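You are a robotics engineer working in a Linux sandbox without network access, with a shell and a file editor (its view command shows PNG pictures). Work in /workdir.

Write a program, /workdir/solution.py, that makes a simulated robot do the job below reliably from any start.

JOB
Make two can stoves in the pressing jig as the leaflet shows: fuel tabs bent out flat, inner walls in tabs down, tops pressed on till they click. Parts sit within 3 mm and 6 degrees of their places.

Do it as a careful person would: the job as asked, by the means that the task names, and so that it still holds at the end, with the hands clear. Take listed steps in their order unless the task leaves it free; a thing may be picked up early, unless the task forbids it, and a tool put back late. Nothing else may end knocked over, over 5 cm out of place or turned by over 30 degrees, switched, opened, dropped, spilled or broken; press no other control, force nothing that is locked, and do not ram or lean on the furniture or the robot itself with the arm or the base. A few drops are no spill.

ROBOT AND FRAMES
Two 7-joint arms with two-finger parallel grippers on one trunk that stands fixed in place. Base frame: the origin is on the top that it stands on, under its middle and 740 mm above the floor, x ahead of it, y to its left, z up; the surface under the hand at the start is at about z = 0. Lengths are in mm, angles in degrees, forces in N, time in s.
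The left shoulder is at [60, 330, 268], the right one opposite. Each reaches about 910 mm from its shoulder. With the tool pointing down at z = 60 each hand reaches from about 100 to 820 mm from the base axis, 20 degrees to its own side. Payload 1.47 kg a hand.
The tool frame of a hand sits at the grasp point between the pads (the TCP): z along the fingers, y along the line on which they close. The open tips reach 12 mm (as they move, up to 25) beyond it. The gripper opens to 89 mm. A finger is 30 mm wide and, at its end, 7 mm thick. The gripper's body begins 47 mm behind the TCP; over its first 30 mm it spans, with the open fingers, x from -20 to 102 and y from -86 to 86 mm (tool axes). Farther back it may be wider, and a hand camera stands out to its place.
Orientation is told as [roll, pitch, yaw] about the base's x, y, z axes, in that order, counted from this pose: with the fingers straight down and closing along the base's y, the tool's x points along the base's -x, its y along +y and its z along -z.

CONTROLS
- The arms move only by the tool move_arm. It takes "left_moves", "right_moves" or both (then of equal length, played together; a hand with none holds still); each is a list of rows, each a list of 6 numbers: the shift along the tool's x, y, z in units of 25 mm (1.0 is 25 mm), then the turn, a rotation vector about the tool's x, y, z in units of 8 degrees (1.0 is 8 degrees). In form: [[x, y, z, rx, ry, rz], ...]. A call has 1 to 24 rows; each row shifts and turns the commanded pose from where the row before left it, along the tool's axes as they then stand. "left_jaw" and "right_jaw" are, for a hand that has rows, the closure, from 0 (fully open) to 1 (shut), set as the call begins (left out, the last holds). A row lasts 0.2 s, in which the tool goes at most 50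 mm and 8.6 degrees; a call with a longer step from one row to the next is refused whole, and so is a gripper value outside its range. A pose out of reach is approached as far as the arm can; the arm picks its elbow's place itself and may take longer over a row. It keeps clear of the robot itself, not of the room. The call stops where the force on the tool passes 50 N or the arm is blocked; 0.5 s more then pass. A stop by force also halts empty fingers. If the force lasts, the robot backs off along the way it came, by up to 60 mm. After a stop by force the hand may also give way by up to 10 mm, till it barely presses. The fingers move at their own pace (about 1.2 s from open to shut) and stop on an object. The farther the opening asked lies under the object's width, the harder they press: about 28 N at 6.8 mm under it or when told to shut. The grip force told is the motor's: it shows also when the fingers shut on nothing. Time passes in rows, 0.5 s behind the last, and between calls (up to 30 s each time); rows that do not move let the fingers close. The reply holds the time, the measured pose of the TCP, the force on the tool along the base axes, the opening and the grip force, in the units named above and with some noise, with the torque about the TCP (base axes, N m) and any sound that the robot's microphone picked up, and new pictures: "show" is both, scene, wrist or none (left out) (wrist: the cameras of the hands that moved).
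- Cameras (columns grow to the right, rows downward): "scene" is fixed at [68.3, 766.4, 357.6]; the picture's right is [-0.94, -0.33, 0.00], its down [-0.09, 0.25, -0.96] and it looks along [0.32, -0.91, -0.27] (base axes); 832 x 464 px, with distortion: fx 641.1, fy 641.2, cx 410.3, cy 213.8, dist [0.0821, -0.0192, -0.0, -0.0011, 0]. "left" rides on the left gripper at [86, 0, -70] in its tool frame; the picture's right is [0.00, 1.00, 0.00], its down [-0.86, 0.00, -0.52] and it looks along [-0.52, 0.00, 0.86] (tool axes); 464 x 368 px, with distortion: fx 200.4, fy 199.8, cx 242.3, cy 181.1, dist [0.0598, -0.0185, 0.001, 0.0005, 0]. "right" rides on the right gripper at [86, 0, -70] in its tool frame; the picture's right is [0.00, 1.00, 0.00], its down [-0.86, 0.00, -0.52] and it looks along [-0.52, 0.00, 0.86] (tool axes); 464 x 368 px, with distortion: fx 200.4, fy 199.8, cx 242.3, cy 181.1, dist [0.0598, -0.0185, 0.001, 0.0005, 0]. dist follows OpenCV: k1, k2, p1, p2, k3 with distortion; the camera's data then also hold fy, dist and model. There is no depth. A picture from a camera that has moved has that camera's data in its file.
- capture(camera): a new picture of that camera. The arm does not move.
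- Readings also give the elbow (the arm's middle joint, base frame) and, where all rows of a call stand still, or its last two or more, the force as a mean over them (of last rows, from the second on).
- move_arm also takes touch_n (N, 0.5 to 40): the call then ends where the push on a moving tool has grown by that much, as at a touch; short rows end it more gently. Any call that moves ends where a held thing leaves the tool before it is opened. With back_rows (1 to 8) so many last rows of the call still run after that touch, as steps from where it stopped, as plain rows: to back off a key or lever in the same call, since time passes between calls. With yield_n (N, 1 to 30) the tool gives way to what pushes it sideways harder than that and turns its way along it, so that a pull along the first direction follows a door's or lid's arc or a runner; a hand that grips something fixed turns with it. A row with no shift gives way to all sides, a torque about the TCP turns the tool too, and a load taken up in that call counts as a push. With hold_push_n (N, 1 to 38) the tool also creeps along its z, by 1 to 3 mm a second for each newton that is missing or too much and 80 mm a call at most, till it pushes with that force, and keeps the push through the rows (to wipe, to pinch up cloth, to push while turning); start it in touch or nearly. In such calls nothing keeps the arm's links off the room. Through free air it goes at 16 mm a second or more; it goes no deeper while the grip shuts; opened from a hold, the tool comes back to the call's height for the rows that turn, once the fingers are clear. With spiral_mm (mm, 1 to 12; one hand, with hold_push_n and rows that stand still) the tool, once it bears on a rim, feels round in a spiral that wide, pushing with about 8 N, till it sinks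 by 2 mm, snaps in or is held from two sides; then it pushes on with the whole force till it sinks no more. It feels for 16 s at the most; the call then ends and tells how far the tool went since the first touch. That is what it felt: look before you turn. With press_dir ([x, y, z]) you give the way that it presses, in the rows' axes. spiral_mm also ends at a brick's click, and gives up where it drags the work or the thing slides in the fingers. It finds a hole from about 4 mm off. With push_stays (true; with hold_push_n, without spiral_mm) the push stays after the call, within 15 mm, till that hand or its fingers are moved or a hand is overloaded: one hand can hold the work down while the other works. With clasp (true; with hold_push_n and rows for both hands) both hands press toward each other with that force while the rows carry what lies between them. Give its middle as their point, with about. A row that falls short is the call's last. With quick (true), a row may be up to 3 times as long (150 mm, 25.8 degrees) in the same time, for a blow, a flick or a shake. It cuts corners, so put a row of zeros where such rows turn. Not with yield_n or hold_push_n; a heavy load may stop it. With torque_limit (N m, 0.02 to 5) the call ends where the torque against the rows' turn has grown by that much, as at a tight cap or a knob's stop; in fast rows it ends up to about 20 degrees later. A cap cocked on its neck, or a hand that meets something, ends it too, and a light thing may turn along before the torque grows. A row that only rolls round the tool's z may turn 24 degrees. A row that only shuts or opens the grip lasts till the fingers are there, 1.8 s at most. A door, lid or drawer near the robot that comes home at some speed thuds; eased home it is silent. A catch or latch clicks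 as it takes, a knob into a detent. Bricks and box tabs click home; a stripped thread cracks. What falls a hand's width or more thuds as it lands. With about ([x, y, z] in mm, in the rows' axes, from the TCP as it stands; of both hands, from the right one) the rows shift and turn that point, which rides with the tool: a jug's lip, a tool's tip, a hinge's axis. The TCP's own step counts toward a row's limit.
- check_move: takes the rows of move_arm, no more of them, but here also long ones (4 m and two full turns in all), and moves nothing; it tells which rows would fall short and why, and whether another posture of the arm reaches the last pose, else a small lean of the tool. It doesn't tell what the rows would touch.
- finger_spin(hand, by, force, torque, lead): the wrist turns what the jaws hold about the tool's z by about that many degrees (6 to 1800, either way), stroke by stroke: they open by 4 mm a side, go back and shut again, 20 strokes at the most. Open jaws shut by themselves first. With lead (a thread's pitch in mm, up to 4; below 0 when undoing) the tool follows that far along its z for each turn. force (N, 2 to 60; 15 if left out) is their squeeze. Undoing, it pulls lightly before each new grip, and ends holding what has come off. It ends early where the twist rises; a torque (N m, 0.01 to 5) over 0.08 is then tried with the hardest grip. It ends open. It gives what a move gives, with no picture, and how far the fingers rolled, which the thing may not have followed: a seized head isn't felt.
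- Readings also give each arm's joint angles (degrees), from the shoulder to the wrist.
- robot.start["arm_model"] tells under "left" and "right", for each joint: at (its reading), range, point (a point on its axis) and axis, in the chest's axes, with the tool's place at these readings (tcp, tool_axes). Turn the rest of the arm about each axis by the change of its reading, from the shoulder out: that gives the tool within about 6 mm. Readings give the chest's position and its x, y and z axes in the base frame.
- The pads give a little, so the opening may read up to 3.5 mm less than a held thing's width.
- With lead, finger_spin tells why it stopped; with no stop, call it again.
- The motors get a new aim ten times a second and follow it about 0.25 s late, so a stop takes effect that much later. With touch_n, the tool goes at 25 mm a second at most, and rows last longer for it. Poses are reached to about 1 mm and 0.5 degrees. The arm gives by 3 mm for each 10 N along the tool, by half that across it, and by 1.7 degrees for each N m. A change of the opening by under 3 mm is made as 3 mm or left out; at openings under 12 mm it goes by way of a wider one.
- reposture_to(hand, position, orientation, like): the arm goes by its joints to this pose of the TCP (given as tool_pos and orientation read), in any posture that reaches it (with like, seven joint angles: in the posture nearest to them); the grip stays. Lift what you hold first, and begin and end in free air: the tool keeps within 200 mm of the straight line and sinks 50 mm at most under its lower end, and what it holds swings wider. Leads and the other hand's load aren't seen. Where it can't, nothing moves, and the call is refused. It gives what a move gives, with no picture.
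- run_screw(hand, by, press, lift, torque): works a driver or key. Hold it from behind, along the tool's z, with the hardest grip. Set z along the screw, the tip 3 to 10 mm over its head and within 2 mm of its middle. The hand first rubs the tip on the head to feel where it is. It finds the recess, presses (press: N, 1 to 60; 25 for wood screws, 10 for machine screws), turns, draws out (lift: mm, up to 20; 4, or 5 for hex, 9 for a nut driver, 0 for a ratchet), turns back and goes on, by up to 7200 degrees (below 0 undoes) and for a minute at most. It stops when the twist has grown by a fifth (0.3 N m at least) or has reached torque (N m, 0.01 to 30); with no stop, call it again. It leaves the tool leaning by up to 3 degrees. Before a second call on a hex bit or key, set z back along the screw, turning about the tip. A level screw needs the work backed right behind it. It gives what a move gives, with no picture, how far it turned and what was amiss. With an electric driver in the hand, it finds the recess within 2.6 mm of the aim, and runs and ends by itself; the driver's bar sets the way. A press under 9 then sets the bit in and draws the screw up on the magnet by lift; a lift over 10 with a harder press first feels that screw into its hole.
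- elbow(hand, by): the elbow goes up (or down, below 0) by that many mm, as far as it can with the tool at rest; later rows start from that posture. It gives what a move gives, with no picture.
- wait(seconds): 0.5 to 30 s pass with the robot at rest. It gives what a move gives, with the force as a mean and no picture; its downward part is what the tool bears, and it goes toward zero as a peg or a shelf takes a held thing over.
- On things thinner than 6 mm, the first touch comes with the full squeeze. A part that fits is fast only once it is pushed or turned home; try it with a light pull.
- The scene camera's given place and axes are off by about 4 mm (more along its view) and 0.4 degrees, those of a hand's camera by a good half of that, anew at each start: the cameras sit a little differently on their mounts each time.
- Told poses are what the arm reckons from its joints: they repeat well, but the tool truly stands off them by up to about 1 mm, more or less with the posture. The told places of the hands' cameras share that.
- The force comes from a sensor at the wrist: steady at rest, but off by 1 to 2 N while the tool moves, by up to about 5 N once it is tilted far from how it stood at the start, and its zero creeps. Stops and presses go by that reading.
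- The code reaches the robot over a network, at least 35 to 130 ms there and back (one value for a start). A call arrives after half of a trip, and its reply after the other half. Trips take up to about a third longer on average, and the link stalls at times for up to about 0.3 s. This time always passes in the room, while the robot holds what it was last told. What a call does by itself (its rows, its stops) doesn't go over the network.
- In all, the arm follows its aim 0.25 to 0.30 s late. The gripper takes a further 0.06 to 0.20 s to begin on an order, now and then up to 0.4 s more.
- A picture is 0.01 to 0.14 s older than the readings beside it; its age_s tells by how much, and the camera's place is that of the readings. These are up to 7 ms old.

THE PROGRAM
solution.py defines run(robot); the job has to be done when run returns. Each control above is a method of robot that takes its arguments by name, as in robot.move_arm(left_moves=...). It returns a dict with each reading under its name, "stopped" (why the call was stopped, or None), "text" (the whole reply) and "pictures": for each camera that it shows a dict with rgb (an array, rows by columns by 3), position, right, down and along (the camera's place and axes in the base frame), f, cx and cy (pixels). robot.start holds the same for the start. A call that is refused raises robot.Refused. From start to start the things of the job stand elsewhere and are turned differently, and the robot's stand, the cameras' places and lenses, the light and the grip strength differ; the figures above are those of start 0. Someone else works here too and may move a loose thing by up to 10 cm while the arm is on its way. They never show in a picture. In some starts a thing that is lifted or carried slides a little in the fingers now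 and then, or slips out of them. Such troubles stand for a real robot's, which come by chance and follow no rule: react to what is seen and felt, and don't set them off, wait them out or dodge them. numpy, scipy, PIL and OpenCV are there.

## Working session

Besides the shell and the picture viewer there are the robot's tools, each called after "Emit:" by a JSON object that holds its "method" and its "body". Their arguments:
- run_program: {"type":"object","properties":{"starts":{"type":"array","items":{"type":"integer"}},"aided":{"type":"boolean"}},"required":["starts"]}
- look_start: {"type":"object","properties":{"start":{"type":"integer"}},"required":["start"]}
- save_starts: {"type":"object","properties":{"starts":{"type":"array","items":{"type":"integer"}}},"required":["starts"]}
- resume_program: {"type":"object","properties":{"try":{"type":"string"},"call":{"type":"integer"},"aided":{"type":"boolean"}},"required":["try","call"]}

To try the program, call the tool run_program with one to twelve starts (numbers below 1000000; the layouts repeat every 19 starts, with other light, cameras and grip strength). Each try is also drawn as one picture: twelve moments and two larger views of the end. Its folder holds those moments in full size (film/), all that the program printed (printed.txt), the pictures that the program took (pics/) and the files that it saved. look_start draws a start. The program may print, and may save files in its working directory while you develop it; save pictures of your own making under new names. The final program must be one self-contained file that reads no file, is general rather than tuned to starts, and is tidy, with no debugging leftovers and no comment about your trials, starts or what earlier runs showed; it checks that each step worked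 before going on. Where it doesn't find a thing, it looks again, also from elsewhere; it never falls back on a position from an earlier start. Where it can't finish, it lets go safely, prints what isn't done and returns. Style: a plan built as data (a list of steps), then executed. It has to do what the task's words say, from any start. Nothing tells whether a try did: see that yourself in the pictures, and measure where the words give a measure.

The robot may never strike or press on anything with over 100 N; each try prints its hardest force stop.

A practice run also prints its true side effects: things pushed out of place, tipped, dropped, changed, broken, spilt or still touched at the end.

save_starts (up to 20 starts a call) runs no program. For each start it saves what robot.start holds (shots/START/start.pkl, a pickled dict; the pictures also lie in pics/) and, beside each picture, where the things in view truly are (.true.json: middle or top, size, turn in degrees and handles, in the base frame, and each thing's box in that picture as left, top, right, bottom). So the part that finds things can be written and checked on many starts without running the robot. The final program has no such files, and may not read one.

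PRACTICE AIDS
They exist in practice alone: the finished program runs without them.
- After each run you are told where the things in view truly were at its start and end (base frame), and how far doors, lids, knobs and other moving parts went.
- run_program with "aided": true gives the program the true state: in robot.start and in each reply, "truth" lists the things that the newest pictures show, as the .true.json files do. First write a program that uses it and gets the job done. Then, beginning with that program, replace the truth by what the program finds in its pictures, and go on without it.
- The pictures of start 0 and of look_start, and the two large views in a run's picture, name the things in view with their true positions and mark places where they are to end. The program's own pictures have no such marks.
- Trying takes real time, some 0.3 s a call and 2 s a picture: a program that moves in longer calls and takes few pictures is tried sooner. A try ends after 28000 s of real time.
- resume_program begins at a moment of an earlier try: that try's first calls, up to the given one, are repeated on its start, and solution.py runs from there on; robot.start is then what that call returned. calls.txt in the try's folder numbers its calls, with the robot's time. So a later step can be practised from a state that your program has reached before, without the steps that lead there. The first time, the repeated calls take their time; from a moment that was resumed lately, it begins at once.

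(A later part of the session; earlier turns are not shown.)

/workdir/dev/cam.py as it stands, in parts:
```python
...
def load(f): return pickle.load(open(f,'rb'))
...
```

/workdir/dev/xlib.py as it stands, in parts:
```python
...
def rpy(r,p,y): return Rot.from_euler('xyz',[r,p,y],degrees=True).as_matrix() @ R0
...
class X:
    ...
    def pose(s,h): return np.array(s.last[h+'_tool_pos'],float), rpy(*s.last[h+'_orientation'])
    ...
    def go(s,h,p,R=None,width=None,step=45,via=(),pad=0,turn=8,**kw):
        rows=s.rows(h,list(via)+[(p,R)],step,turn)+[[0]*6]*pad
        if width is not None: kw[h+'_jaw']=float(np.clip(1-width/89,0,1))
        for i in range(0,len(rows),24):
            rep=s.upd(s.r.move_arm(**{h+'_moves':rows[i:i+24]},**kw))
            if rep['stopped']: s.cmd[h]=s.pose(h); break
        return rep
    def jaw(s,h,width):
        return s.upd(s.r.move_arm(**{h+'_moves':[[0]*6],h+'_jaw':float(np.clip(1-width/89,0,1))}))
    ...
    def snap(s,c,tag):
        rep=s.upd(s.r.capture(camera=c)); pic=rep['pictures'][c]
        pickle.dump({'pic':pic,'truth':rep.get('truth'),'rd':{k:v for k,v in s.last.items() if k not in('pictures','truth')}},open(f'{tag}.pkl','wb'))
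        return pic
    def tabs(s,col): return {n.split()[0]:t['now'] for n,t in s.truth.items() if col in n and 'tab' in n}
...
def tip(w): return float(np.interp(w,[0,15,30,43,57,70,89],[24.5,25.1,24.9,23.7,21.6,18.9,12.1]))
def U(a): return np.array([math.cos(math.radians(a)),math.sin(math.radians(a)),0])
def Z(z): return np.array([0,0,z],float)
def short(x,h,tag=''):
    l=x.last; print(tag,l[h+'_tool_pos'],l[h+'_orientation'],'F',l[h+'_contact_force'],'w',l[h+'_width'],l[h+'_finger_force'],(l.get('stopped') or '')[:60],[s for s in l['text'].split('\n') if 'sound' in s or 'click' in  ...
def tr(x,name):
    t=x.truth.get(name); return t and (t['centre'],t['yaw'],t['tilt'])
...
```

```bash
cd /workdir; ls; ls dev runs; cat dev/xlib.py; cat dev/mk.sh; cat dev/last.sh
```

```text
dev
pics
runs
shots
solution.py
start0
dev:
cam.py
e1.py
e2.py
e3.py
e4.py
e5.py
e6.py
e7.py
e8.py
e9.py
kin.py
last.sh
mk.sh
mont.py
xlib.py

runs:
002_start18
003_start1
004_start1
005_start1
006_start1
007_start1
008_start1
009_start1
010_start1
011_start1
012_start1
import numpy as np, pickle, json, math, time
from scipy.spatial.transform import Rotation as Rot
from PIL import Image
R0 = np.diag([-1., 1., -1.])
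def rpy(r,p,y): return Rot.from_euler('xyz',[r,p,y],degrees=True).as_matrix() @ R0
def to_rpy(R): return Rot.from_matrix(R @ R0.T).as_euler('xyz',degrees=True)
class X:
    def __init__(s, robot):
        s.r=robot; s.last=robot.start; s.n=0; s.truth={}; s.upd(robot.start); s.cmd={h:s.pose(h) for h in('left','right')}
    def upd(s, rep):
        if 'left_tool_pos' in rep: s.last=rep
        for t in rep.get('truth') or []: s.truth[t['name']]=t
        return rep
    def pose(s,h): return np.array(s.last[h+'_tool_pos'],float), rpy(*s.last[h+'_orientation'])
    def rows(s,h,way,step=45,turn=8):
        p,R=s.cmd[h]; out=[]
        for q,Q in way:
            q=np.array(q,float); Q=R if Q is None else Q
            rv=Rot.from_matrix(R.T@Q).as_rotvec()
            n=max(1,int(np.ceil(max(np.linalg.norm(q-p)/step,np.degrees(np.linalg.norm(rv))/turn))))
            d=(q-p)/n
            for i in range(n):
                out.append(list(R.T@d/25)+list(np.degrees(rv)/n/8))
                R=R@Rot.from_rotvec(rv/n).as_matrix()
            p=q
        s.cmd[h]=(p,R)
        return [[float(v) for v in r] for r in out]
    def go(s,h,p,R=None,width=None,step=45,via=(),pad=0,turn=8,**kw):
        rows=s.rows(h,list(via)+[(p,R)],step,turn)+[[0]*6]*pad
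        if width is not None: kw[h+'_jaw']=float(np.clip(1-width/89,0,1))
        for i in range(0,len(rows),24):
            rep=s.upd(s.r.move_arm(**{h+'_moves':rows[i:i+24]},**kw))
            if rep['stopped']: s.cmd[h]=s.pose(h); break
        return rep
    def jaw(s,h,width):
        return s.upd(s.r.move_arm(**{h+'_moves':[[0]*6],h+'_jaw':float(np.clip(1-width/89,0,1))}))
    def st(s,h,tag=''):
        l=s.last; print(tag,h,l['clock'],l[h+'_tool_pos'],l[h+'_orientation'],'F',l[h+'_contact_force'],'M',l[h+'_moment'],'w',l[h+'_width'],l[h+'_finger_force'],l.get('stopped'),l.get('sound',''))
    def snap(s,c,tag):
        rep=s.upd(s.r.capture(camera=c)); pic=rep['pictures'][c]
        pickle.dump({'pic':pic,'truth':rep.get('truth'),'rd':{k:v for k,v in s.last.items() if k not in('pictures','truth')}},open(f'{tag}.pkl','wb'))
        return pic
    def tabs(s,col): return {n.split()[0]:t['now'] for n,t in s.truth.items() if col in n and 'tab' in n}
CAM=np.array([86,0,-70.]); AL=np.array([-.5174,0,.8558])
def view(target,dist,R):
    return np.array(target,float)-R@(CAM+AL*dist)
def tip(w): return float(np.interp(w,[0,15,30,43,57,70,89],[24.5,25.1,24.9,23.7,21.6,18.9,12.1]))
def U(a): return np.array([math.cos(math.radians(a)),math.sin(math.radians(a)),0])
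def Z(z): return np.array([0,0,z],float)
def short(x,h,tag=''):
    l=x.last; print(tag,l[h+'_tool_pos'],l[h+'_orientation'],'F',l[h+'_contact_force'],'w',l[h+'_width'],l[h+'_finger_force'],(l.get('stopped') or '')[:60],[s for s in l['text'].split('\n') if 'sound' in s or 'click' in s or 'thud' in s])
def tr(x,name):
    t=x.truth.get(name); return t and (t['centre'],t['yaw'],t['tilt'])
def frame(z,y):
    z=np.array(z,float); z/=np.linalg.norm(z); y=np.array(y,float); y-=z*(y@z); y/=np.linalg.norm(y); return np.stack([np.cross(y,z),y,z],1)
def rz(a): return Rot.from_euler('z',a,degrees=True).as_matrix()
def ry(a): return Rot.from_euler('y',a,degrees=True).as_matrix()
def rx(a): return Rot.from_euler('x',a,degrees=True).as_matrix()
#!/bin/bash
cd /workdir/dev; cat "$@" > ../solution.py
#!/bin/bash
ls -d /workdir/runs/*/ | tail -1
```

```bash
cd /workdir/dev; cat e9.py; cat kin.py; cat cam.py; cat mont.py
```

```text
def run(robot):
    x=X(robot); h='left'; N='yellow inner wall'
    def T():
        x.snap(h,'t'); return tr(x,N),x.tabs('yellow')
    J=np.array([335,-105,0.]); g=11+tip(43)
    x.snap(h,'d0'); print(T())
    c=np.array(x.truth[N]['centre'])*[1,1,0]
    a0=x.truth[N]['yaw']+98.6; yaw=(a0-90+90)%180-90
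    x.go(h,c+Z(120),rpy(0,0,yaw)); x.go(h,c+Z(39+g),step=10,pad=1); x.jaw(h,20); short(x,h)
    x.go(h,c+Z(120))
    for k,(name,rel,cor,r0,out) in enumerate([('two',0,(-1,-1),19,0),('one',120,(1,1),19,0),('three',240,(1,-1),19,2.5)]):
        V=J+[55*cor[0],125*cor[1],0]; d=np.degrees(np.arctan2(-cor[1],-cor[0]))
        R=rpy(0,0,yaw+(d-a0-rel+180)%360-180); print('--',name,to_rpy(R).round())
        P=lambda r,z: V-U(d)*r+Z(39+g+z)
        x.go(h,P(r0,50),R); x.go(h,P(r0,3),step=12,pad=1); print(T())
        for j,z in enumerate([-1.5,-3,-4.5,-6,-7.5,-9]):
            x.go(h,P(r0+out*min(1,j/3),z),step=1,pad=2); f=x.last[h+'_contact_force']; print(z,round(x.pose(h)[0][2]-39-g,1),f,*T())
        x.snap(h,f'c{k}')
        x.go(h,P(r0+out,50),step=10); print(T())
    print('.'*1500)
import numpy as np,pickle
from xlib import *
M=pickle.load(open('/workdir/shots/1/start.pkl','rb'))['arm_model']
def fk(h,q):
    m=M[h]; R=np.eye(3); t=np.array([0,0,268.]); ax=[];pt=[]
    for i in range(7):
        a=np.array(m['axis'][i]); a=a/np.linalg.norm(a); p=np.array(m['point'][i])
        ax.append(R@a); pt.append(R@p+t)
        Q=Rot.from_rotvec(a*np.radians(q[i]-m['at'][i])).as_matrix()
        t=R@(p-Q@p)+t; R=R@Q
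    return R@np.array(m['tcp'])+t, R@np.array(m['tool_axes']).T, np.array(ax),np.array(pt)
RG=np.array(M['right']['range'])
def ik(h,p,R,q0,qref=None,it=80):
    q=np.array(q0,float)
    for _ in range(it):
        P,Q,ax,pt=fk(h,q)
        e=np.r_[(p-P)/300,Rot.from_matrix(R@Q.T).as_rotvec()]
        J=np.r_[np.cross(ax,P-pt).T/300,ax.T]
        Ji=J.T@np.linalg.inv(J@J.T+1e-4*np.eye(6)); d=Ji@e
        if qref is not None: d=d+(np.eye(7)-Ji@J)@np.radians(qref-q)*.2
        d*=min(1,.3/max(1e-9,np.abs(d).max())); q=np.clip(q+np.degrees(d),RG[:,0],RG[:,1])
    return q,np.linalg.norm(e)*300,pt
if __name__=='__main__':
    print(fk('right',[115.4,-97.0,-88.2,138.1,-9.5,46.8,-171.0])[0], fk('left',[64.4,-92.7,-88.6,167.1,-2.9,38.7,-175.3])[0])
    np.set_printoptions(suppress=True,linewidth=200)
    q0=np.array([57,-30,-20,125,-10,78,-135.])
    for H in [[330,0,280],[400,0,350]]:
      for tilt in [0,30]:
        for sp in [0,45,90,135,180,270]:
            R=rpy(90,0,0)@rz(sp)@ry(tilt)
            for qr in [np.array([80,-40,-50,125,-10,60,-150+sp]),np.array([40,-10,0,110,-60,60,-100+sp])]:
                q,e,pt=ik('right',np.array(H)-R@[8*tilt/30,0,20],R,qr,qr)
                print(H,tilt,sp,q.round(),round(e,1),'elbow',pt[3].round(),'margin',np.minimum(q-RG[:,0],RG[:,1]-q).min().round())
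import numpy as np, cv2, pickle
def load(f): return pickle.load(open(f,'rb'))
def proj(pic,P):
    P=np.asarray(P,float); d=P-np.array(pic['position'])
    z=d@np.array(pic['along']); x=d@np.array(pic['right'])/z; y=d@np.array(pic['down'])/z
    k1,k2,p1,p2,k3=pic['dist']; r2=x*x+y*y; g=1+k1*r2+k2*r2*r2+k3*r2**3
    xd=x*g+2*p1*x*y+p2*(r2+2*x*x); yd=y*g+p1*(r2+2*y*y)+2*p2*x*y
    return np.stack([pic['f']*xd+pic['cx'],pic['fy']*yd+pic['cy']],-1)
def ray(pic,uv):
    K=np.array([[pic['f'],0,pic['cx']],[0,pic['fy'],pic['cy']],[0,0,1]])
    n=cv2.undistortPoints(np.asarray(uv,float).reshape(-1,1,2),K,np.array(pic['dist'],float)).reshape(-1,2)
    return n[:,:1]*np.array(pic['right'])+n[:,1:]*np.array(pic['down'])+np.array(pic['along'])
def onz(pic,uv,z):
    d=ray(pic,uv); c=np.array(pic['position']); return c+d*((z-c[2])/d[:,2])[:,None]
def rect(pic,c,z,half,res):
    n=int(2*half/res); a=(np.arange(n)-n/2+.5)*res
    Y,Xx=np.meshgrid(c[1]-a,c[0]-a)
    uv=proj(pic,np.stack([Xx,Y,np.full_like(Y,z)],-1)).astype(np.float32)
    return cv2.remap(pic['rgb'],uv[...,0],uv[...,1],cv2.INTER_CUBIC)
def grid(im,half,res,st=10):
    im=im.copy(); n=im.shape[0]
    for v in np.arange(-half//st*st,half+1,st):
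        k=int(n/2+v/res)
        for u in np.arange(-half//st*st,half+1,st):
            cv2.circle(im,(k,int(n/2+u/res)),1,(0,255,255),-1)
    return im
def tile(ims,cols,out):
    H=max(i.shape[0] for i in ims);W=max(i.shape[1] for i in ims)
    M=np.zeros((H*((len(ims)+cols-1)//cols),W*cols,3),np.uint8)
    for i,im in enumerate(ims): M[(i//cols)*H:(i//cols)*H+im.shape[0],(i%cols)*W:(i%cols)*W+im.shape[1]]=im
    cv2.imwrite(out,M[...,::-1])
import sys,pickle,numpy as np
from PIL import Image,ImageDraw
# usage: mont.py out cols scale crop(x0,y0,x1,y1|-) files...
out,cols,sc,crop=sys.argv[1],int(sys.argv[2]),float(sys.argv[3]),sys.argv[4]
ims=[]
for f in sys.argv[5:]:
    im=Image.fromarray(pickle.load(open(f,'rb'))['pic']['rgb']) if f.endswith('pkl') else Image.open(f).convert('RGB')
    if crop!='-': im=im.crop(tuple(map(int,crop.split(','))))
    im=im.resize((int(im.width*sc),int(im.height*sc)),Image.BICUBIC); ImageDraw.Draw(im).text((3,3),f.split('/')[-1],fill=(0,255,255)); ims.append(im)
W=max(i.width for i in ims);H=max(i.height for i in ims)
M=Image.new('RGB',(W*cols,H*((len(ims)+cols-1)//cols)))
for i,im in enumerate(ims): M.paste(im,((i%cols)*W,(i//cols)*H))
M.save(out)
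```

View /workdir/start0/pics/000_scene.png

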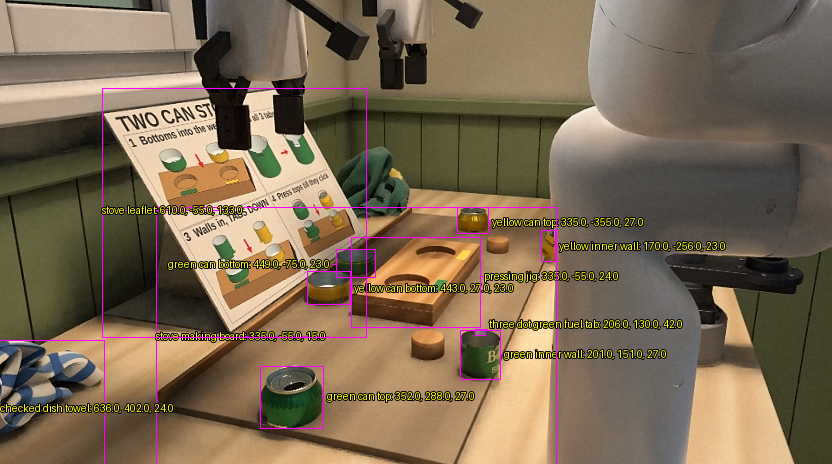

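View /workdir/start0/pics/000_left.png

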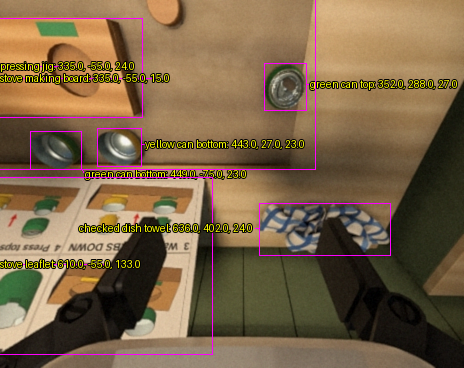

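```bash
cd /workdir; ls runs/011_start1 runs/011_start1/pics | head -80; cat runs/011_start1/calls.txt | cut -c1-150 | tail -15; python3 -c "
import json
d=json.load(open('shots/1/pics/000_scene.true.json'))
print(json.dumps(d)[:5000])"
```

```text
runs/011_start1:
calls.txt
d0.pkl
film
film.png
pics
printed.txt
solution.py
t.pkl

runs/011_start1/pics:
032_left.json
032_left.png
033_left.json
033_left.png
039_left.json
039_left.png
040_left.json
040_left.png
19 25.9 s move_arm
20 25.9 s capture
21 26.0 s capture
22 26.1 s capture
23 29.5 s move_arm
24 32.9 s move_arm
25 32.9 s capture
26 33.0 s capture
27 33.1 s capture
28 34.1 s move_arm
29 36.7 s move_arm
30 38.0 s move_arm
31 39.2 s move_arm
32 39.3 s capture
33 39.4 s capture
{"time_s": 0.0, "things": [{"name": "green can bottom", "centre": [441.0, -251.0, 23.0], "size": [60.0, 60.0, 27.0], "yaw": -166.0, "tilt": 0, "foot_top_z": [9.0, 36.0], "box": [388, 221, 416, 242]}, {"name": "green inner wall", "centre": [265.0, 85.0, 27.0], "size": [43.0, 43.0, 36.0], "yaw": 90.0, "tilt": 0, "foot_top_z": [9.0, 45.0], "box": [422, 314, 449, 349]}, {"name": "yellow can bottom", "centre": [439.0, -84.0, 23.0], "size": [60.0, 60.0, 27.0], "yaw": -2.0, "tilt": 0, "foot_top_z": [9.0, 36.0], "box": [356, 255, 388, 281]}, {"name": "yellow inner wall", "centre": [265.0, -295.0, 27.0], "size": [43.0, 43.0, 36.0], "yaw": 90.0, "tilt": 0, "foot_top_z": [9.0, 45.0], "box": [478, 221, 500, 245]}, {"name": "green can top", "centre": [345.0, 169.0, 27.0], "size": [57.0, 57.0, 35.0], "yaw": 165.0, "tilt": 0, "foot_top_z": [9.0, 44.0], "box": [347, 333, 387, 373]}, {"name": "yellow can top", "centre": [335.0, -405.0, 27.0], "size": [57.0, 57.0, 35.0], "yaw": -90.0, "tilt": 0, "foot_top_z": [9.0, 44.0], "box": [456, 197, 482, 221]}, {"name": "three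 dot green fuel tab", "centre": [257.0, 105.0, 42.0], "handles": [[257.0, 106.0, 43.0]], "moves": "turns", "axis": [-0.93, -0.37, 0.0], "pivot": [258.0, 104.0, 39.0], "now": 25.0, "shut_open": [0.0, 90.0]}, {"name": "one dot green fuel tab", "centre": [251.0, 68.0, 42.0], "handles": [[251.0, 68.0, 43.0]], "moves": "turns", "axis": [0.78, -0.62, 0.0], "pivot": [252.0, 69.0, 39.0], "now": 25.0, "shut_open": [0.0, 90.0]}, {"name": "one dot yellow fuel tab", "centre": [252.0, -312.0, 42.0], "handles": [[251.0, -312.0, 43.0]], "moves": "turns", "axis": [0.78, -0.62, 0.0], "pivot": [252.0, -311.0, 39.0], "now": 25.0, "shut_open": [0.0, 90.0]}, {"name": "pressing jig", "centre": [335.0, -105.0, 24.0], "size": [250.0, 110.0, 30.0], "yaw": -90.0, "tilt": 0, "foot_top_z": [9.0, 39.0], "box": [376, 232, 475, 316]}, {"name": "stove leaflet", "centre": [611.0, -79.0, 133.0], "size": [420.0, 193.0, 265.0], "yaw": -91.0, "tilt": 0, "foot_top_z": [0.0, 265.0], "box": [174, 105, 377, 334]}, {"name": "stove making board", "centre": [335.0, -105.0, 15.0], "size": [740.0, 300.0, 29.0], "yaw": -90.0, "tilt": 0, "foot_top_z": [0.0, 29.0], "box": [250, 193, 541, 435]}]}
```

```bash
cd /workdir/dev; python3 - <<'E'
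s=open('xlib.py').read()
s=s.replace("""            if rep['stopped']: s.cmd[h]=s.pose(h); break
        return rep
""","""            if rep['stopped']: s.cmd[h]=s.pose(h); return rep
        P,Q=s.pose(h); e=np.linalg.norm(P-s.cmd[h][0]); a=np.degrees(Rot.from_matrix(Q.T@s.cmd[h][1]).magnitude())
        if (e>3 or a>2) and np.linalg.norm(rep[h+'_contact_force'])<4:
            print('SHORT',h,round(e,1),round(a,1),rep[h+'_joint angles']); s.cmd[h]=(P,Q)
        return rep
    def fine(s,h,p,R=None,**kw):
        rep=s.go(h,p,R,pad=1,**kw); R=s.cmd[h][1]
        for _ in range(2):
            P,Q=s.pose(h)
            if np.linalg.norm(P-p)<.3: break
            s.cmd[h]=(P,R); rep=s.go(h,p,R,pad=1)
        return rep
    def spin(s,h,yaw0,yaw1,p):
        n=int(abs(yaw1-yaw0)//60)+1; p0=s.cmd[h][0]
        return s.go(h,p,rpy(0,0,yaw1),via=[(p0+(p-p0)*k/n,rpy(0,0,yaw0+(yaw1-yaw0)*k/n)) for k in range(1,n)])
""")
open('xlib.py','w').write(s)
E
cat > e9.py <<'E'
def run(robot):
    x=X(robot); h='left'; N='yellow inner wall'
    def T():
        x.snap(h,'t'); return tr(x,N),x.tabs('yellow')
    J=np.array([335,-105,0.]); g=11+tip(43)
    x.snap(h,'d0'); print(T()); short(x,h)
    c=np.array(x.truth[N]['centre'])*[1,1,0]
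    a0=x.truth[N]['yaw']+98.6; yaw=(a0-90+30)%180-30
    x.go(h,c+Z(120),rpy(0,0,yaw)); x.go(h,c+Z(39+g),step=10,pad=1); x.jaw(h,20); short(x,h)
    x.go(h,c+Z(120)); cur=yaw
    for k,(name,rel,cor,r0,out) in enumerate([('two',0,(1,1),19,0),('one',120,(1,1),18,3),('three',240,(1,1),18,3)]):
        V=J+[55*cor[0],125*cor[1],0]; d=np.degrees(np.arctan2(-cor[1],-cor[0]))
        y=(yaw+d-a0-rel+30)%360-30; print('--',name,y)
        P=lambda r,z: V-U(d)*r+Z(39+g+z)
        x.spin(h,cur,y,P(r0,50)); cur=y; x.fine(h,P(r0,3),step=12); print(T()); short(x,h); print(x.last[h+'_joint angles'])
        for j,z in enumerate([-1.5,-3,-4.5,-6,-7.5,-9]):
            x.go(h,P(r0+out*min(1,j/3),z),step=1,pad=2); f=x.last[h+'_contact_force']; print(z,round(x.pose(h)[0][2]-39-g,1),f,*T())
        x.snap(h,f'c{k}')
        x.go(h,P(r0+out,50),step=10); print(T())
    print('.'*1500)
E
./mk.sh xlib.py e9.py
```

```text
(no output)
```

Emit:
{"method": "resume_program", "body": {"try": "runs/011_start1", "call": 33, "aided": true}}

```text
start 1: the program ran to its end; ended at 106 s after 67 calls; force stops 0; side effects: slim wall yellow is still touched; slim wall yellow tab2 is still touched; picture: runs/013_start1/film.png
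truly, at the start (base frame, mm): green can bottom middle [441.0, -251.0, 23.0], turned -166.0 degrees; green inner wall middle [265.0, 85.0, 27.0], turned 90.0 degrees; yellow can bottom middle [439.0, -84.0, 23.0], turned -2.0 degrees; yellow inner wall middle [265.0, -295.0, 27.0], turned 90.0 degrees; green can top middle [345.0, 169.0, 27.0], turned 165.0 degrees; yellow can top middle [335.0, -405.0, 27.0], turned -90.0 degrees; three dot green fuel tab middle [257.0, 105.0, 42.0], turned to 25.0 degrees (shut 0.0, open 90.0); one dot green fuel tab middle [251.0, 68.0, 42.0], turned to 25.0 degrees (shut 0.0, open 90.0); one dot yellow fuel tab middle [252.0, -312.0, 42.0], turned to 25.0 degrees (shut 0.0, open 90.0); pressing jig middle [335.0, -105.0, 24.0], turned -90.0 degrees; stove leaflet middle [611.0, -79.0, 133.0], turned -91.0 degrees; stove making board middle [335.0, -105.0, 15.0], turned -90.0 degrees
truly, at the end (base frame, mm): green can bottom middle [441.0, -251.0, 23.0], turned -166.0 degrees; green inner wall middle [265.0, 85.0, 27.0], turned 90.0 degrees; yellow can bottom middle [439.0, -84.0, 23.0], turned -2.0 degrees; yellow inner wall middle [406.0, 37.0, 114.0], turned -114.0 degrees; green can top middle [345.0, 169.0, 27.0], turned 165.0 degrees; yellow can top middle [335.0, -405.0, 27.0], turned -90.0 degrees; three dot yellow fuel tab middle [391.0, 22.0, 99.0], turned to 25.0 degrees (shut 0.0, open 90.0); one dot yellow fuel tab middle [400.0, 58.0, 99.0], turned to 25.1 degrees (shut 0.0, open 90.0); two dot green fuel tab middle [287.0, 82.0, 42.0], turned to 25.0 degrees (shut 0.0, open 90.0); one dot green fuel tab middle [251.0, 68.0, 42.0], turned to 25.0 degrees (shut 0.0, open 90.0); three dot green fuel tab middle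 [257.0, 105.0, 42.0], turned to 25.0 degrees (shut 0.0, open 90.0); pressing jig middle [335.0, -105.0, 24.0], turned -90.0 degrees; stove making board middle [335.0, -105.0, 15.0], turned -90.0 degrees; stove leaflet middle [611.0, -79.0, 133.0], turned -91.0 degrees; checked dish towel middle [636.0, 352.0, 24.0], its own corners [[645.0, 220.0, 1.0], [587.0, 319.0, 1.0], [707.0, 468.0, 1.0], [688.0, 312.0, 14.0]], 19% lying open; green camp t-shirt middle [596.0, -535.0, 35.0], its own corners (two of the hem, then the upper outer ends) [[677.0, -539.0, 2.0], [601.0, -558.0, 1.0], [580.0, -436.0, 1.0], [657.0, -608.0, 3.0]], the middle of its top edge [504.0, -482.0, 2.0], 17% lying open
truly, parts that move: three dot green fuel tab turns from 0 (shut) to 90 (open) degrees: 25 at the start, 25 to 25 on the way, 25 at the end; one dot green fuel tab turns from 0 (shut) to 90 (open) degrees: 25 at the start, 25 to 25 on the way, 25 at the end; one dot yellow fuel tab turns from 0 (shut) to 90 (open) degrees: 25 at the start, 25 to 25.1 on the way, 25.1 at the end; two dot green fuel tab turns from 0 (shut) to 90 (open) degrees: 25 at the start, 25 to 25 on the way, 25 at the end; three dot yellow fuel tab turns from 0 (shut) to 90 (open) degrees: 25 at the start, 25 to 25 on the way, 25 at the end
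80) {'one': 25.0, 'three': 25.0}
-9 -5.9 [0.0, -0.1, 5.2] ([404.0, 33.0, 55.0], 6.0, 179) {'one': 25.1, 'three': 25.0}
(([403.0, 34.0, 111.0], 6.0, 179), {'one': 25.1, 'three': 25.0})
-- three 255.0
(([404.0, 35.0, 66.0], -114.0, 179), {'one': 25.1, 'three': 25.0})
 [403.1, 33.3, 76.6] [0.0, 0.0, -105.5] F [0.2, -0.2, 0.0] w 42.5 27.9  []
[150.1, -35.2, -106.5, 128.3, -45.6, 50.6, 147.8]
-1.5 -1.6 [0.2, -0.3, 0.3] ([403.0, 35.0, 62.0], -114.0, 179) {'one': 25.1, 'three': 25.0}
-3 -2.6 [0.0, -0.2, 0.3] ([404.0, 36.0, 61.0], -114.0, 179) {'one': 25.1, 'three': 25.0}
-4.5 -3.8 [0.1, -0.2, 0.2] ([405.0, 36.0, 60.0], -114.0, 179) {'one': 25.1, 'three': 25.0}
-6 -5.8 [0.2, -0.2, 0.3] ([406.0, 37.0, 58.0], -114.0, 179) {'one': 25.1, 'three': 25.0}
-7.5 -7.0 [0.1, -0.1, 0.3] ([406.0, 37.0, 57.0], -114.0, 179) {'one': 25.1, 'three': 25.0}
-9 -8.0 [-0.1, 0.0, 0.3] ([406.0, 37.0, 56.0], -114.0, 179) {'one': 25.1, 'three': 25.0}
(([406.0, 37.0, 114.0], -114.0, 179), {'one': 25.1, 'three': 25.0})
.........................................................................................................................................................................................................................................................................................................................................................................................................................................................................................................................................................................................................................................................................................................................................................................................................................................................................................................................................................................................................................................................................................................................................................................................................................................................................................................................................................................................................................................................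...................................................................................................
```

```bash
cd /workdir; cat runs/013_start1/printed.txt | cut -c1-200; python3 dev/mont.py pics/t.png 3 1.2 - runs/013_start1/c0.pkl runs/013_start1/c1.pkl runs/013_start1/c2.pkl
```

```text
(([338.0, -102.0, 57.0], -4.0, 180), {'one': 25.0})
 [400.0, -91.6, 150.6] [4.7, 2.0, 2.7] F [0.0, 0.2, 0.0] w 65.5 0.1  []
 [338.3, -101.5, 72.5] [0.2, 0.0, 4.2] F [0.2, 0.1, 0.3] w 42.5 27.6  []
-- two 135.0
(([404.0, 33.0, 64.0], 126.0, 180), {'one': 25.0, 'three': 25.0})
 [402.8, 33.6, 77.0] [0.0, 0.0, 134.6] F [0.2, -0.1, -0.1] w 42.5 28.3  []
[144.8, -57.7, -94.8, 126.0, -65.2, 68.2, 39.2]
-1.5 -1.2 [0.2, -0.2, 0.0] ([404.0, 33.0, 59.0], 126.0, 180) {'one': 25.0, 'three': 25.0}
-3 -3.4 [0.0, -0.2, 0.2] ([404.0, 33.0, 57.0], 126.0, 180) {'one': 25.0, 'three': 25.0}
-4.5 -4.2 [0.0, -0.2, 0.4] ([405.0, 33.0, 56.0], 126.0, 180) {'one': 25.0, 'three': 25.0}
-6 -4.7 [0.0, -0.1, 1.8] ([405.0, 33.0, 56.0], 126.0, 180) {'one': 25.0, 'three': 25.0}
-7.5 -5.1 [0.0, 0.1, 4.2] ([405.0, 32.0, 55.0], 126.0, 180) {'one': 25.0, 'three': 25.0}
-9 -5.0 [0.0, 0.0, 6.8] ([405.0, 32.0, 55.0], 126.0, 180) {'one': 25.0, 'three': 25.0}
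(([404.0, 33.0, 111.0], 126.0, 180), {'one': 25.0, 'three': 25.0})
-- one 15.0
(([401.0, 32.0, 64.0], 6.0, 180), {'one': 25.0, 'three': 25.0})
 [401.8, 32.7, 76.9] [0.0, 0.1, 14.8] F [-0.1, 0.1, 0.1] w 42.5 28.1  []
[144.8, -73.7, -88.3, 124.9, -75.5, 82.1, -76.2]
-1.5 -1.3 [-0.1, -0.1, 0.2] ([401.0, 32.0, 59.0], 6.0, 180) {'one': 25.0, 'three': 25.0}
-3 -2.4 [-0.2, -0.2, 0.2] ([402.0, 33.0, 58.0], 6.0, 180) {'one': 25.0, 'three': 25.0}
-4.5 -4.2 [-0.2, -0.1, 0.2] ([403.0, 33.0, 57.0], 6.0, 180) {'one': 25.0, 'three': 25.0}
-6 -4.6 [-0.1, -0.1, 1.5] ([404.0, 34.0, 56.0], 6.0, 180) {'one': 25.0, 'three': 25.0}
-7.5 -5.0 [-0.1, -0.1, 4.1] ([404.0, 34.0, 55.0], 6.0, 180) {'one': 25.0, 'three': 25.0}
-9 -5.9 [0.0, -0.1, 5.2] ([404.0, 33.0, 55.0], 6.0, 179) {'one': 25.1, 'three': 25.0}
(([403.0, 34.0, 111.0], 6.0, 179), {'one': 25.1, 'three': 25.0})
-- three 255.0
(([404.0, 35.0, 66.0], -114.0, 179), {'one': 25.1, 'three': 25.0})
 [403.1, 33.3, 76.6] [0.0, 0.0, -105.5] F [0.2, -0.2, 0.0] w 42.5 27.9  []
[150.1, -35.2, -106.5, 128.3, -45.6, 50.6, 147.8]
-1.5 -1.6 [0.2, -0.3, 0.3] ([403.0, 35.0, 62.0], -114.0, 179) {'one': 25.1, 'three': 25.0}
-3 -2.6 [0.0, -0.2, 0.3] ([404.0, 36.0, 61.0], -114.0, 179) {'one': 25.1, 'three': 25.0}
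-4.5 -3.8 [0.1, -0.2, 0.2] ([405.0, 36.0, 60.0], -114.0, 179) {'one': 25.1, 'three': 25.0}
-6 -5.8 [0.2, -0.2, 0.3] ([406.0, 37.0, 58.0], -114.0, 179) {'one': 25.1, 'three': 25.0}
-7.5 -7.0 [0.1, -0.1, 0.3] ([406.0, 37.0, 57.0], -114.0, 179) {'one': 25.1, 'three': 25.0}
-9 -8.0 [-0.1, 0.0, 0.3] ([406.0, 37.0, 56.0], -114.0, 179) {'one': 25.1, 'three': 25.0}
(([406.0, 37.0, 114.0], -114.0, 179), {'one': 25.1, 'three': 25.0})
........................................................................................................................................................................................................
```

View /workdir/pics/t.png

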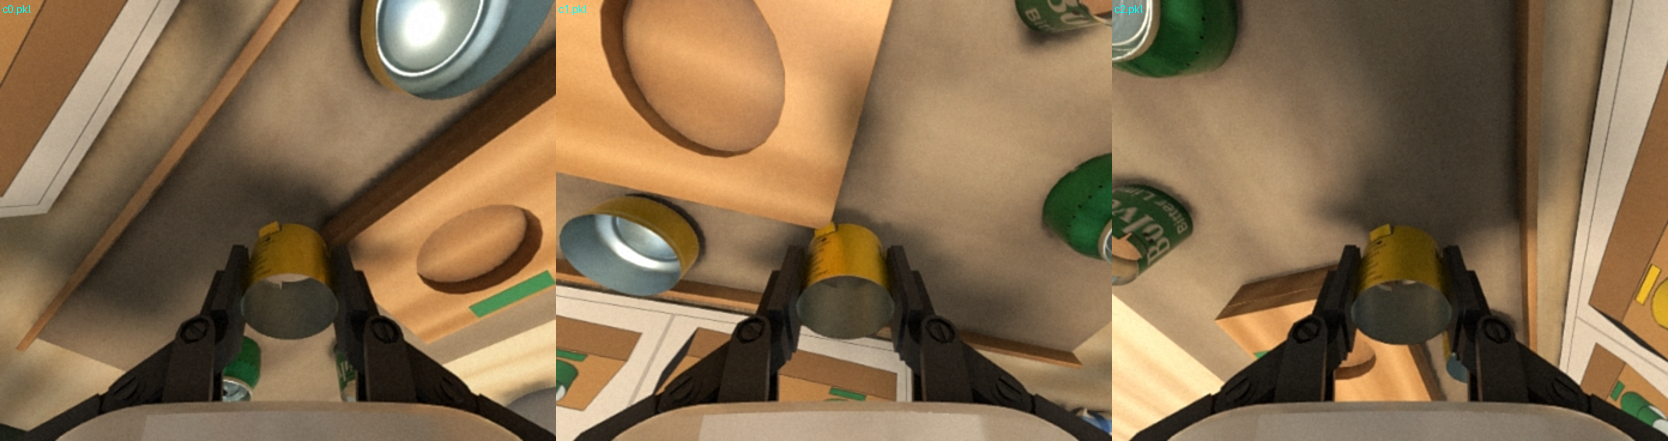

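```bash
cd /workdir/dev; cat > e9.py <<'E'
def run(robot):
    x=X(robot); h='left'; N='yellow inner wall'
    def T():
        x.snap(h,'t'); return tr(x,N),x.tabs('yellow')
    J=np.array([335,-105,0.]); g=11+tip(43)
    x.snap(h,'d0'); print(T()); short(x,h)
    c=np.array(x.truth[N]['centre'])*[1,1,0]
    a0=x.truth[N]['yaw']+98.6; yaw=(a0-90+30)%180-30
    x.go(h,c+Z(120),rpy(0,0,yaw)); x.fine(h,c+Z(39+g),step=10); x.jaw(h,20); short(x,h); print(T())
    x.go(h,c+Z(120)); cur=yaw; print(T()); short(x,h)
    for k,(name,rel,cor,r0,out) in enumerate([('one',120,(1,1),18,3.5),('two',0,(1,1),18,3.5),('three',240,(1,1),18.5,0)]):
        V=J+[55*cor[0],125*cor[1],0]; d=np.degrees(np.arctan2(-cor[1],-cor[0]))
        y=(yaw+d-a0-rel+30)%360-30; print('--',name,y)
        P=lambda r,z: V-U(d)*r+Z(39+g+z)
        x.spin(h,cur,y,P(r0,50)); cur=y; x.fine(h,P(r0,3),step=12); print(T()); short(x,h)
        x.go(h,P(r0,-9),step=1,touch_n=1.5); z0=x.pose(h)[0][2]-39-g; print('touch',z0,T()); short(x,h)
        for j,(o,z) in enumerate([(0,-1.5),(.3,-3),(.6,-4),(.8,-5),(1,-6.5),(1,-8),(1,-9.5)]):
            x.go(h,P(r0+out*o,z0+z),step=1,pad=2); f=x.last[h+'_contact_force']; print(z,round(x.pose(h)[0][2]-39-g-z0,1),f,x.last[h+'_moment'],*T())
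        x.snap(h,f'c{k}')
        x.go(h,P(r0+out,50),step=10); print(T())
    print('.'*1500)
E
./mk.sh xlib.py e9.py
```

```text
(no output)
```

Emit:
{"method": "resume_program", "body": {"try": "runs/011_start1", "call": 33, "aided": true}}

```text
start 1: the program ran to its end; ended at 109 s after 82 calls; force stops 0; side effects: slim wall yellow is still touched; picture: runs/014_start1/film.png
truly, at the start (base frame, mm): green can bottom middle [441.0, -251.0, 23.0], turned -166.0 degrees; green inner wall middle [265.0, 85.0, 27.0], turned 90.0 degrees; yellow can bottom middle [439.0, -84.0, 23.0], turned -2.0 degrees; yellow inner wall middle [265.0, -295.0, 27.0], turned 90.0 degrees; green can top middle [345.0, 169.0, 27.0], turned 165.0 degrees; yellow can top middle [335.0, -405.0, 27.0], turned -90.0 degrees; three dot green fuel tab middle [257.0, 105.0, 42.0], turned to 25.0 degrees (shut 0.0, open 90.0); one dot green fuel tab middle [251.0, 68.0, 42.0], turned to 25.0 degrees (shut 0.0, open 90.0); one dot yellow fuel tab middle [252.0, -312.0, 42.0], turned to 25.0 degrees (shut 0.0, open 90.0); pressing jig middle [335.0, -105.0, 24.0], turned -90.0 degrees; stove leaflet middle [611.0, -79.0, 133.0], turned -91.0 degrees; stove making board middle [335.0, -105.0, 15.0], turned -90.0 degrees
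truly, at the end (base frame, mm): green can bottom middle [441.0, -251.0, 23.0], turned -166.0 degrees; green inner wall middle [265.0, 85.0, 27.0], turned 90.0 degrees; yellow can bottom middle [439.0, -84.0, 23.0], turned -2.0 degrees; yellow inner wall middle [403.0, 34.0, 107.0], turned -113.0 degrees; green can top middle [345.0, 169.0, 27.0], turned 165.0 degrees; yellow can top middle [335.0, -405.0, 27.0], turned -90.0 degrees; one dot yellow fuel tab middle [397.0, 58.0, 99.0], turned to 78.4 degrees (shut 0.0, open 90.0); three dot yellow fuel tab middle [389.0, 21.0, 89.0], turned to 24.9 degrees (shut 0.0, open 90.0); two dot green fuel tab middle [287.0, 82.0, 42.0], turned to 25.0 degrees (shut 0.0, open 90.0); one dot green fuel tab middle [251.0, 68.0, 42.0], turned to 25.0 degrees (shut 0.0, open 90.0); three dot green fuel tab middle [257.0, 105.0, 42.0], turned to 25.0 degrees (shut 0.0, open 90.0); pressing jig middle [335.0, -105.0, 24.0], turned -90.0 degrees; stove making board middle [335.0, -105.0, 15.0], turned -90.0 degrees; stove leaflet middle [611.0, -79.0, 133.0], turned -91.0 degrees; checked dish towel middle [636.0, 352.0, 24.0], its own corners [[645.0, 220.0, 1.0], [587.0, 319.0, 1.0], [707.0, 468.0, 1.0], [688.0, 312.0, 14.0]], 19% lying open; green camp t-shirt middle [596.0, -535.0, 35.0], its own corners (two of the hem, then the upper outer ends) [[677.0, -539.0, 2.0], [601.0, -558.0, 1.0], [580.0, -436.0, 1.0], [657.0, -608.0, 3.0]], the middle of its top edge [504.0, -482.0, 2.0], 17% lying open
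truly, parts that move: three dot green fuel tab turns from 0 (shut) to 90 (open) degrees: 25 at the start, 25 to 25 on the way, 25 at the end; one dot green fuel tab turns from 0 (shut) to 90 (open) degrees: 25 at the start, 25 to 25 on the way, 25 at the end; one dot yellow fuel tab turns from 0 (shut) to 90 (open) degrees: 25 at the start, 25 to 78.4 on the way, 78.4 at the end; two dot green fuel tab turns from 0 (shut) to 90 (open) degrees: 25 at the start, 25 to 25 on the way, 25 at the end; three dot yellow fuel tab turns from 0 (shut) to 90 (open) degrees: 25 at the start, 24.9 to 25 on the way, 24.9 at the end; two dot yellow fuel tab turns from 0 (shut) to 90 (open) degrees: 25 at the start, 25 to 85.3 on the way, 85.3 at the end
.5 28.2 stopped in row 3 (left hand): the force on the tool changed  []
-1.5 -0.1 [0.4, -0.2, 3.0] [0.0, 0.05, -0.01] ([403.0, 34.0, 59.0], -113.0, 170) {'one': 78.4, 'three': 25.0, 'two': 85.3}
-3 -3.0 [0.5, 0.2, 0.0] [0.06, -0.02, 0.0] ([403.0, 35.0, 57.0], -113.0, 169) {'one': 78.4, 'three': 25.0, 'two': 85.3}
-4 -3.8 [0.9, 0.6, 0.2] [0.05, -0.04, 0.0] ([404.0, 34.0, 55.0], -113.0, 169) {'one': 78.4, 'three': 25.0, 'two': 85.3}
-5 -5.2 [0.6, 0.4, 0.3] [0.03, -0.03, 0.0] ([404.0, 34.0, 54.0], -113.0, 169) {'one': 78.4, 'three': 25.0, 'two': 85.3}
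-6.5 -5.9 [0.3, 0.3, 0.3] [0.03, -0.03, 0.0] ([404.0, 34.0, 53.0], -113.0, 169) {'one': 78.4, 'three': 25.0, 'two': 85.3}
-8 -8.0 [0.5, 0.3, 0.3] [0.07, -0.01, 0.0] ([403.0, 34.0, 52.0], -113.0, 169) {'one': 78.4, 'three': 25.0, 'two': 85.3}
-9.5 -8.9 [0.5, 0.2, 0.4] [0.03, 0.01, 0.0] ([404.0, 34.0, 51.0], -113.0, 169) {'one': 78.4, 'three': 25.0, 'two': 85.3}
(([403.0, 34.0, 107.0], -113.0, 170), {'one': 78.4, 'three': 25.0, 'two': 85.3})
............................................................................................................................................................................................................................................................................................................................................................................................................................................................................................................................................................................................................................................................................................................................................................................................................................................................................................................................................................................................................................................................................................................................................................................................................................................................................................................................................................................................................................................................................................................................................................
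```

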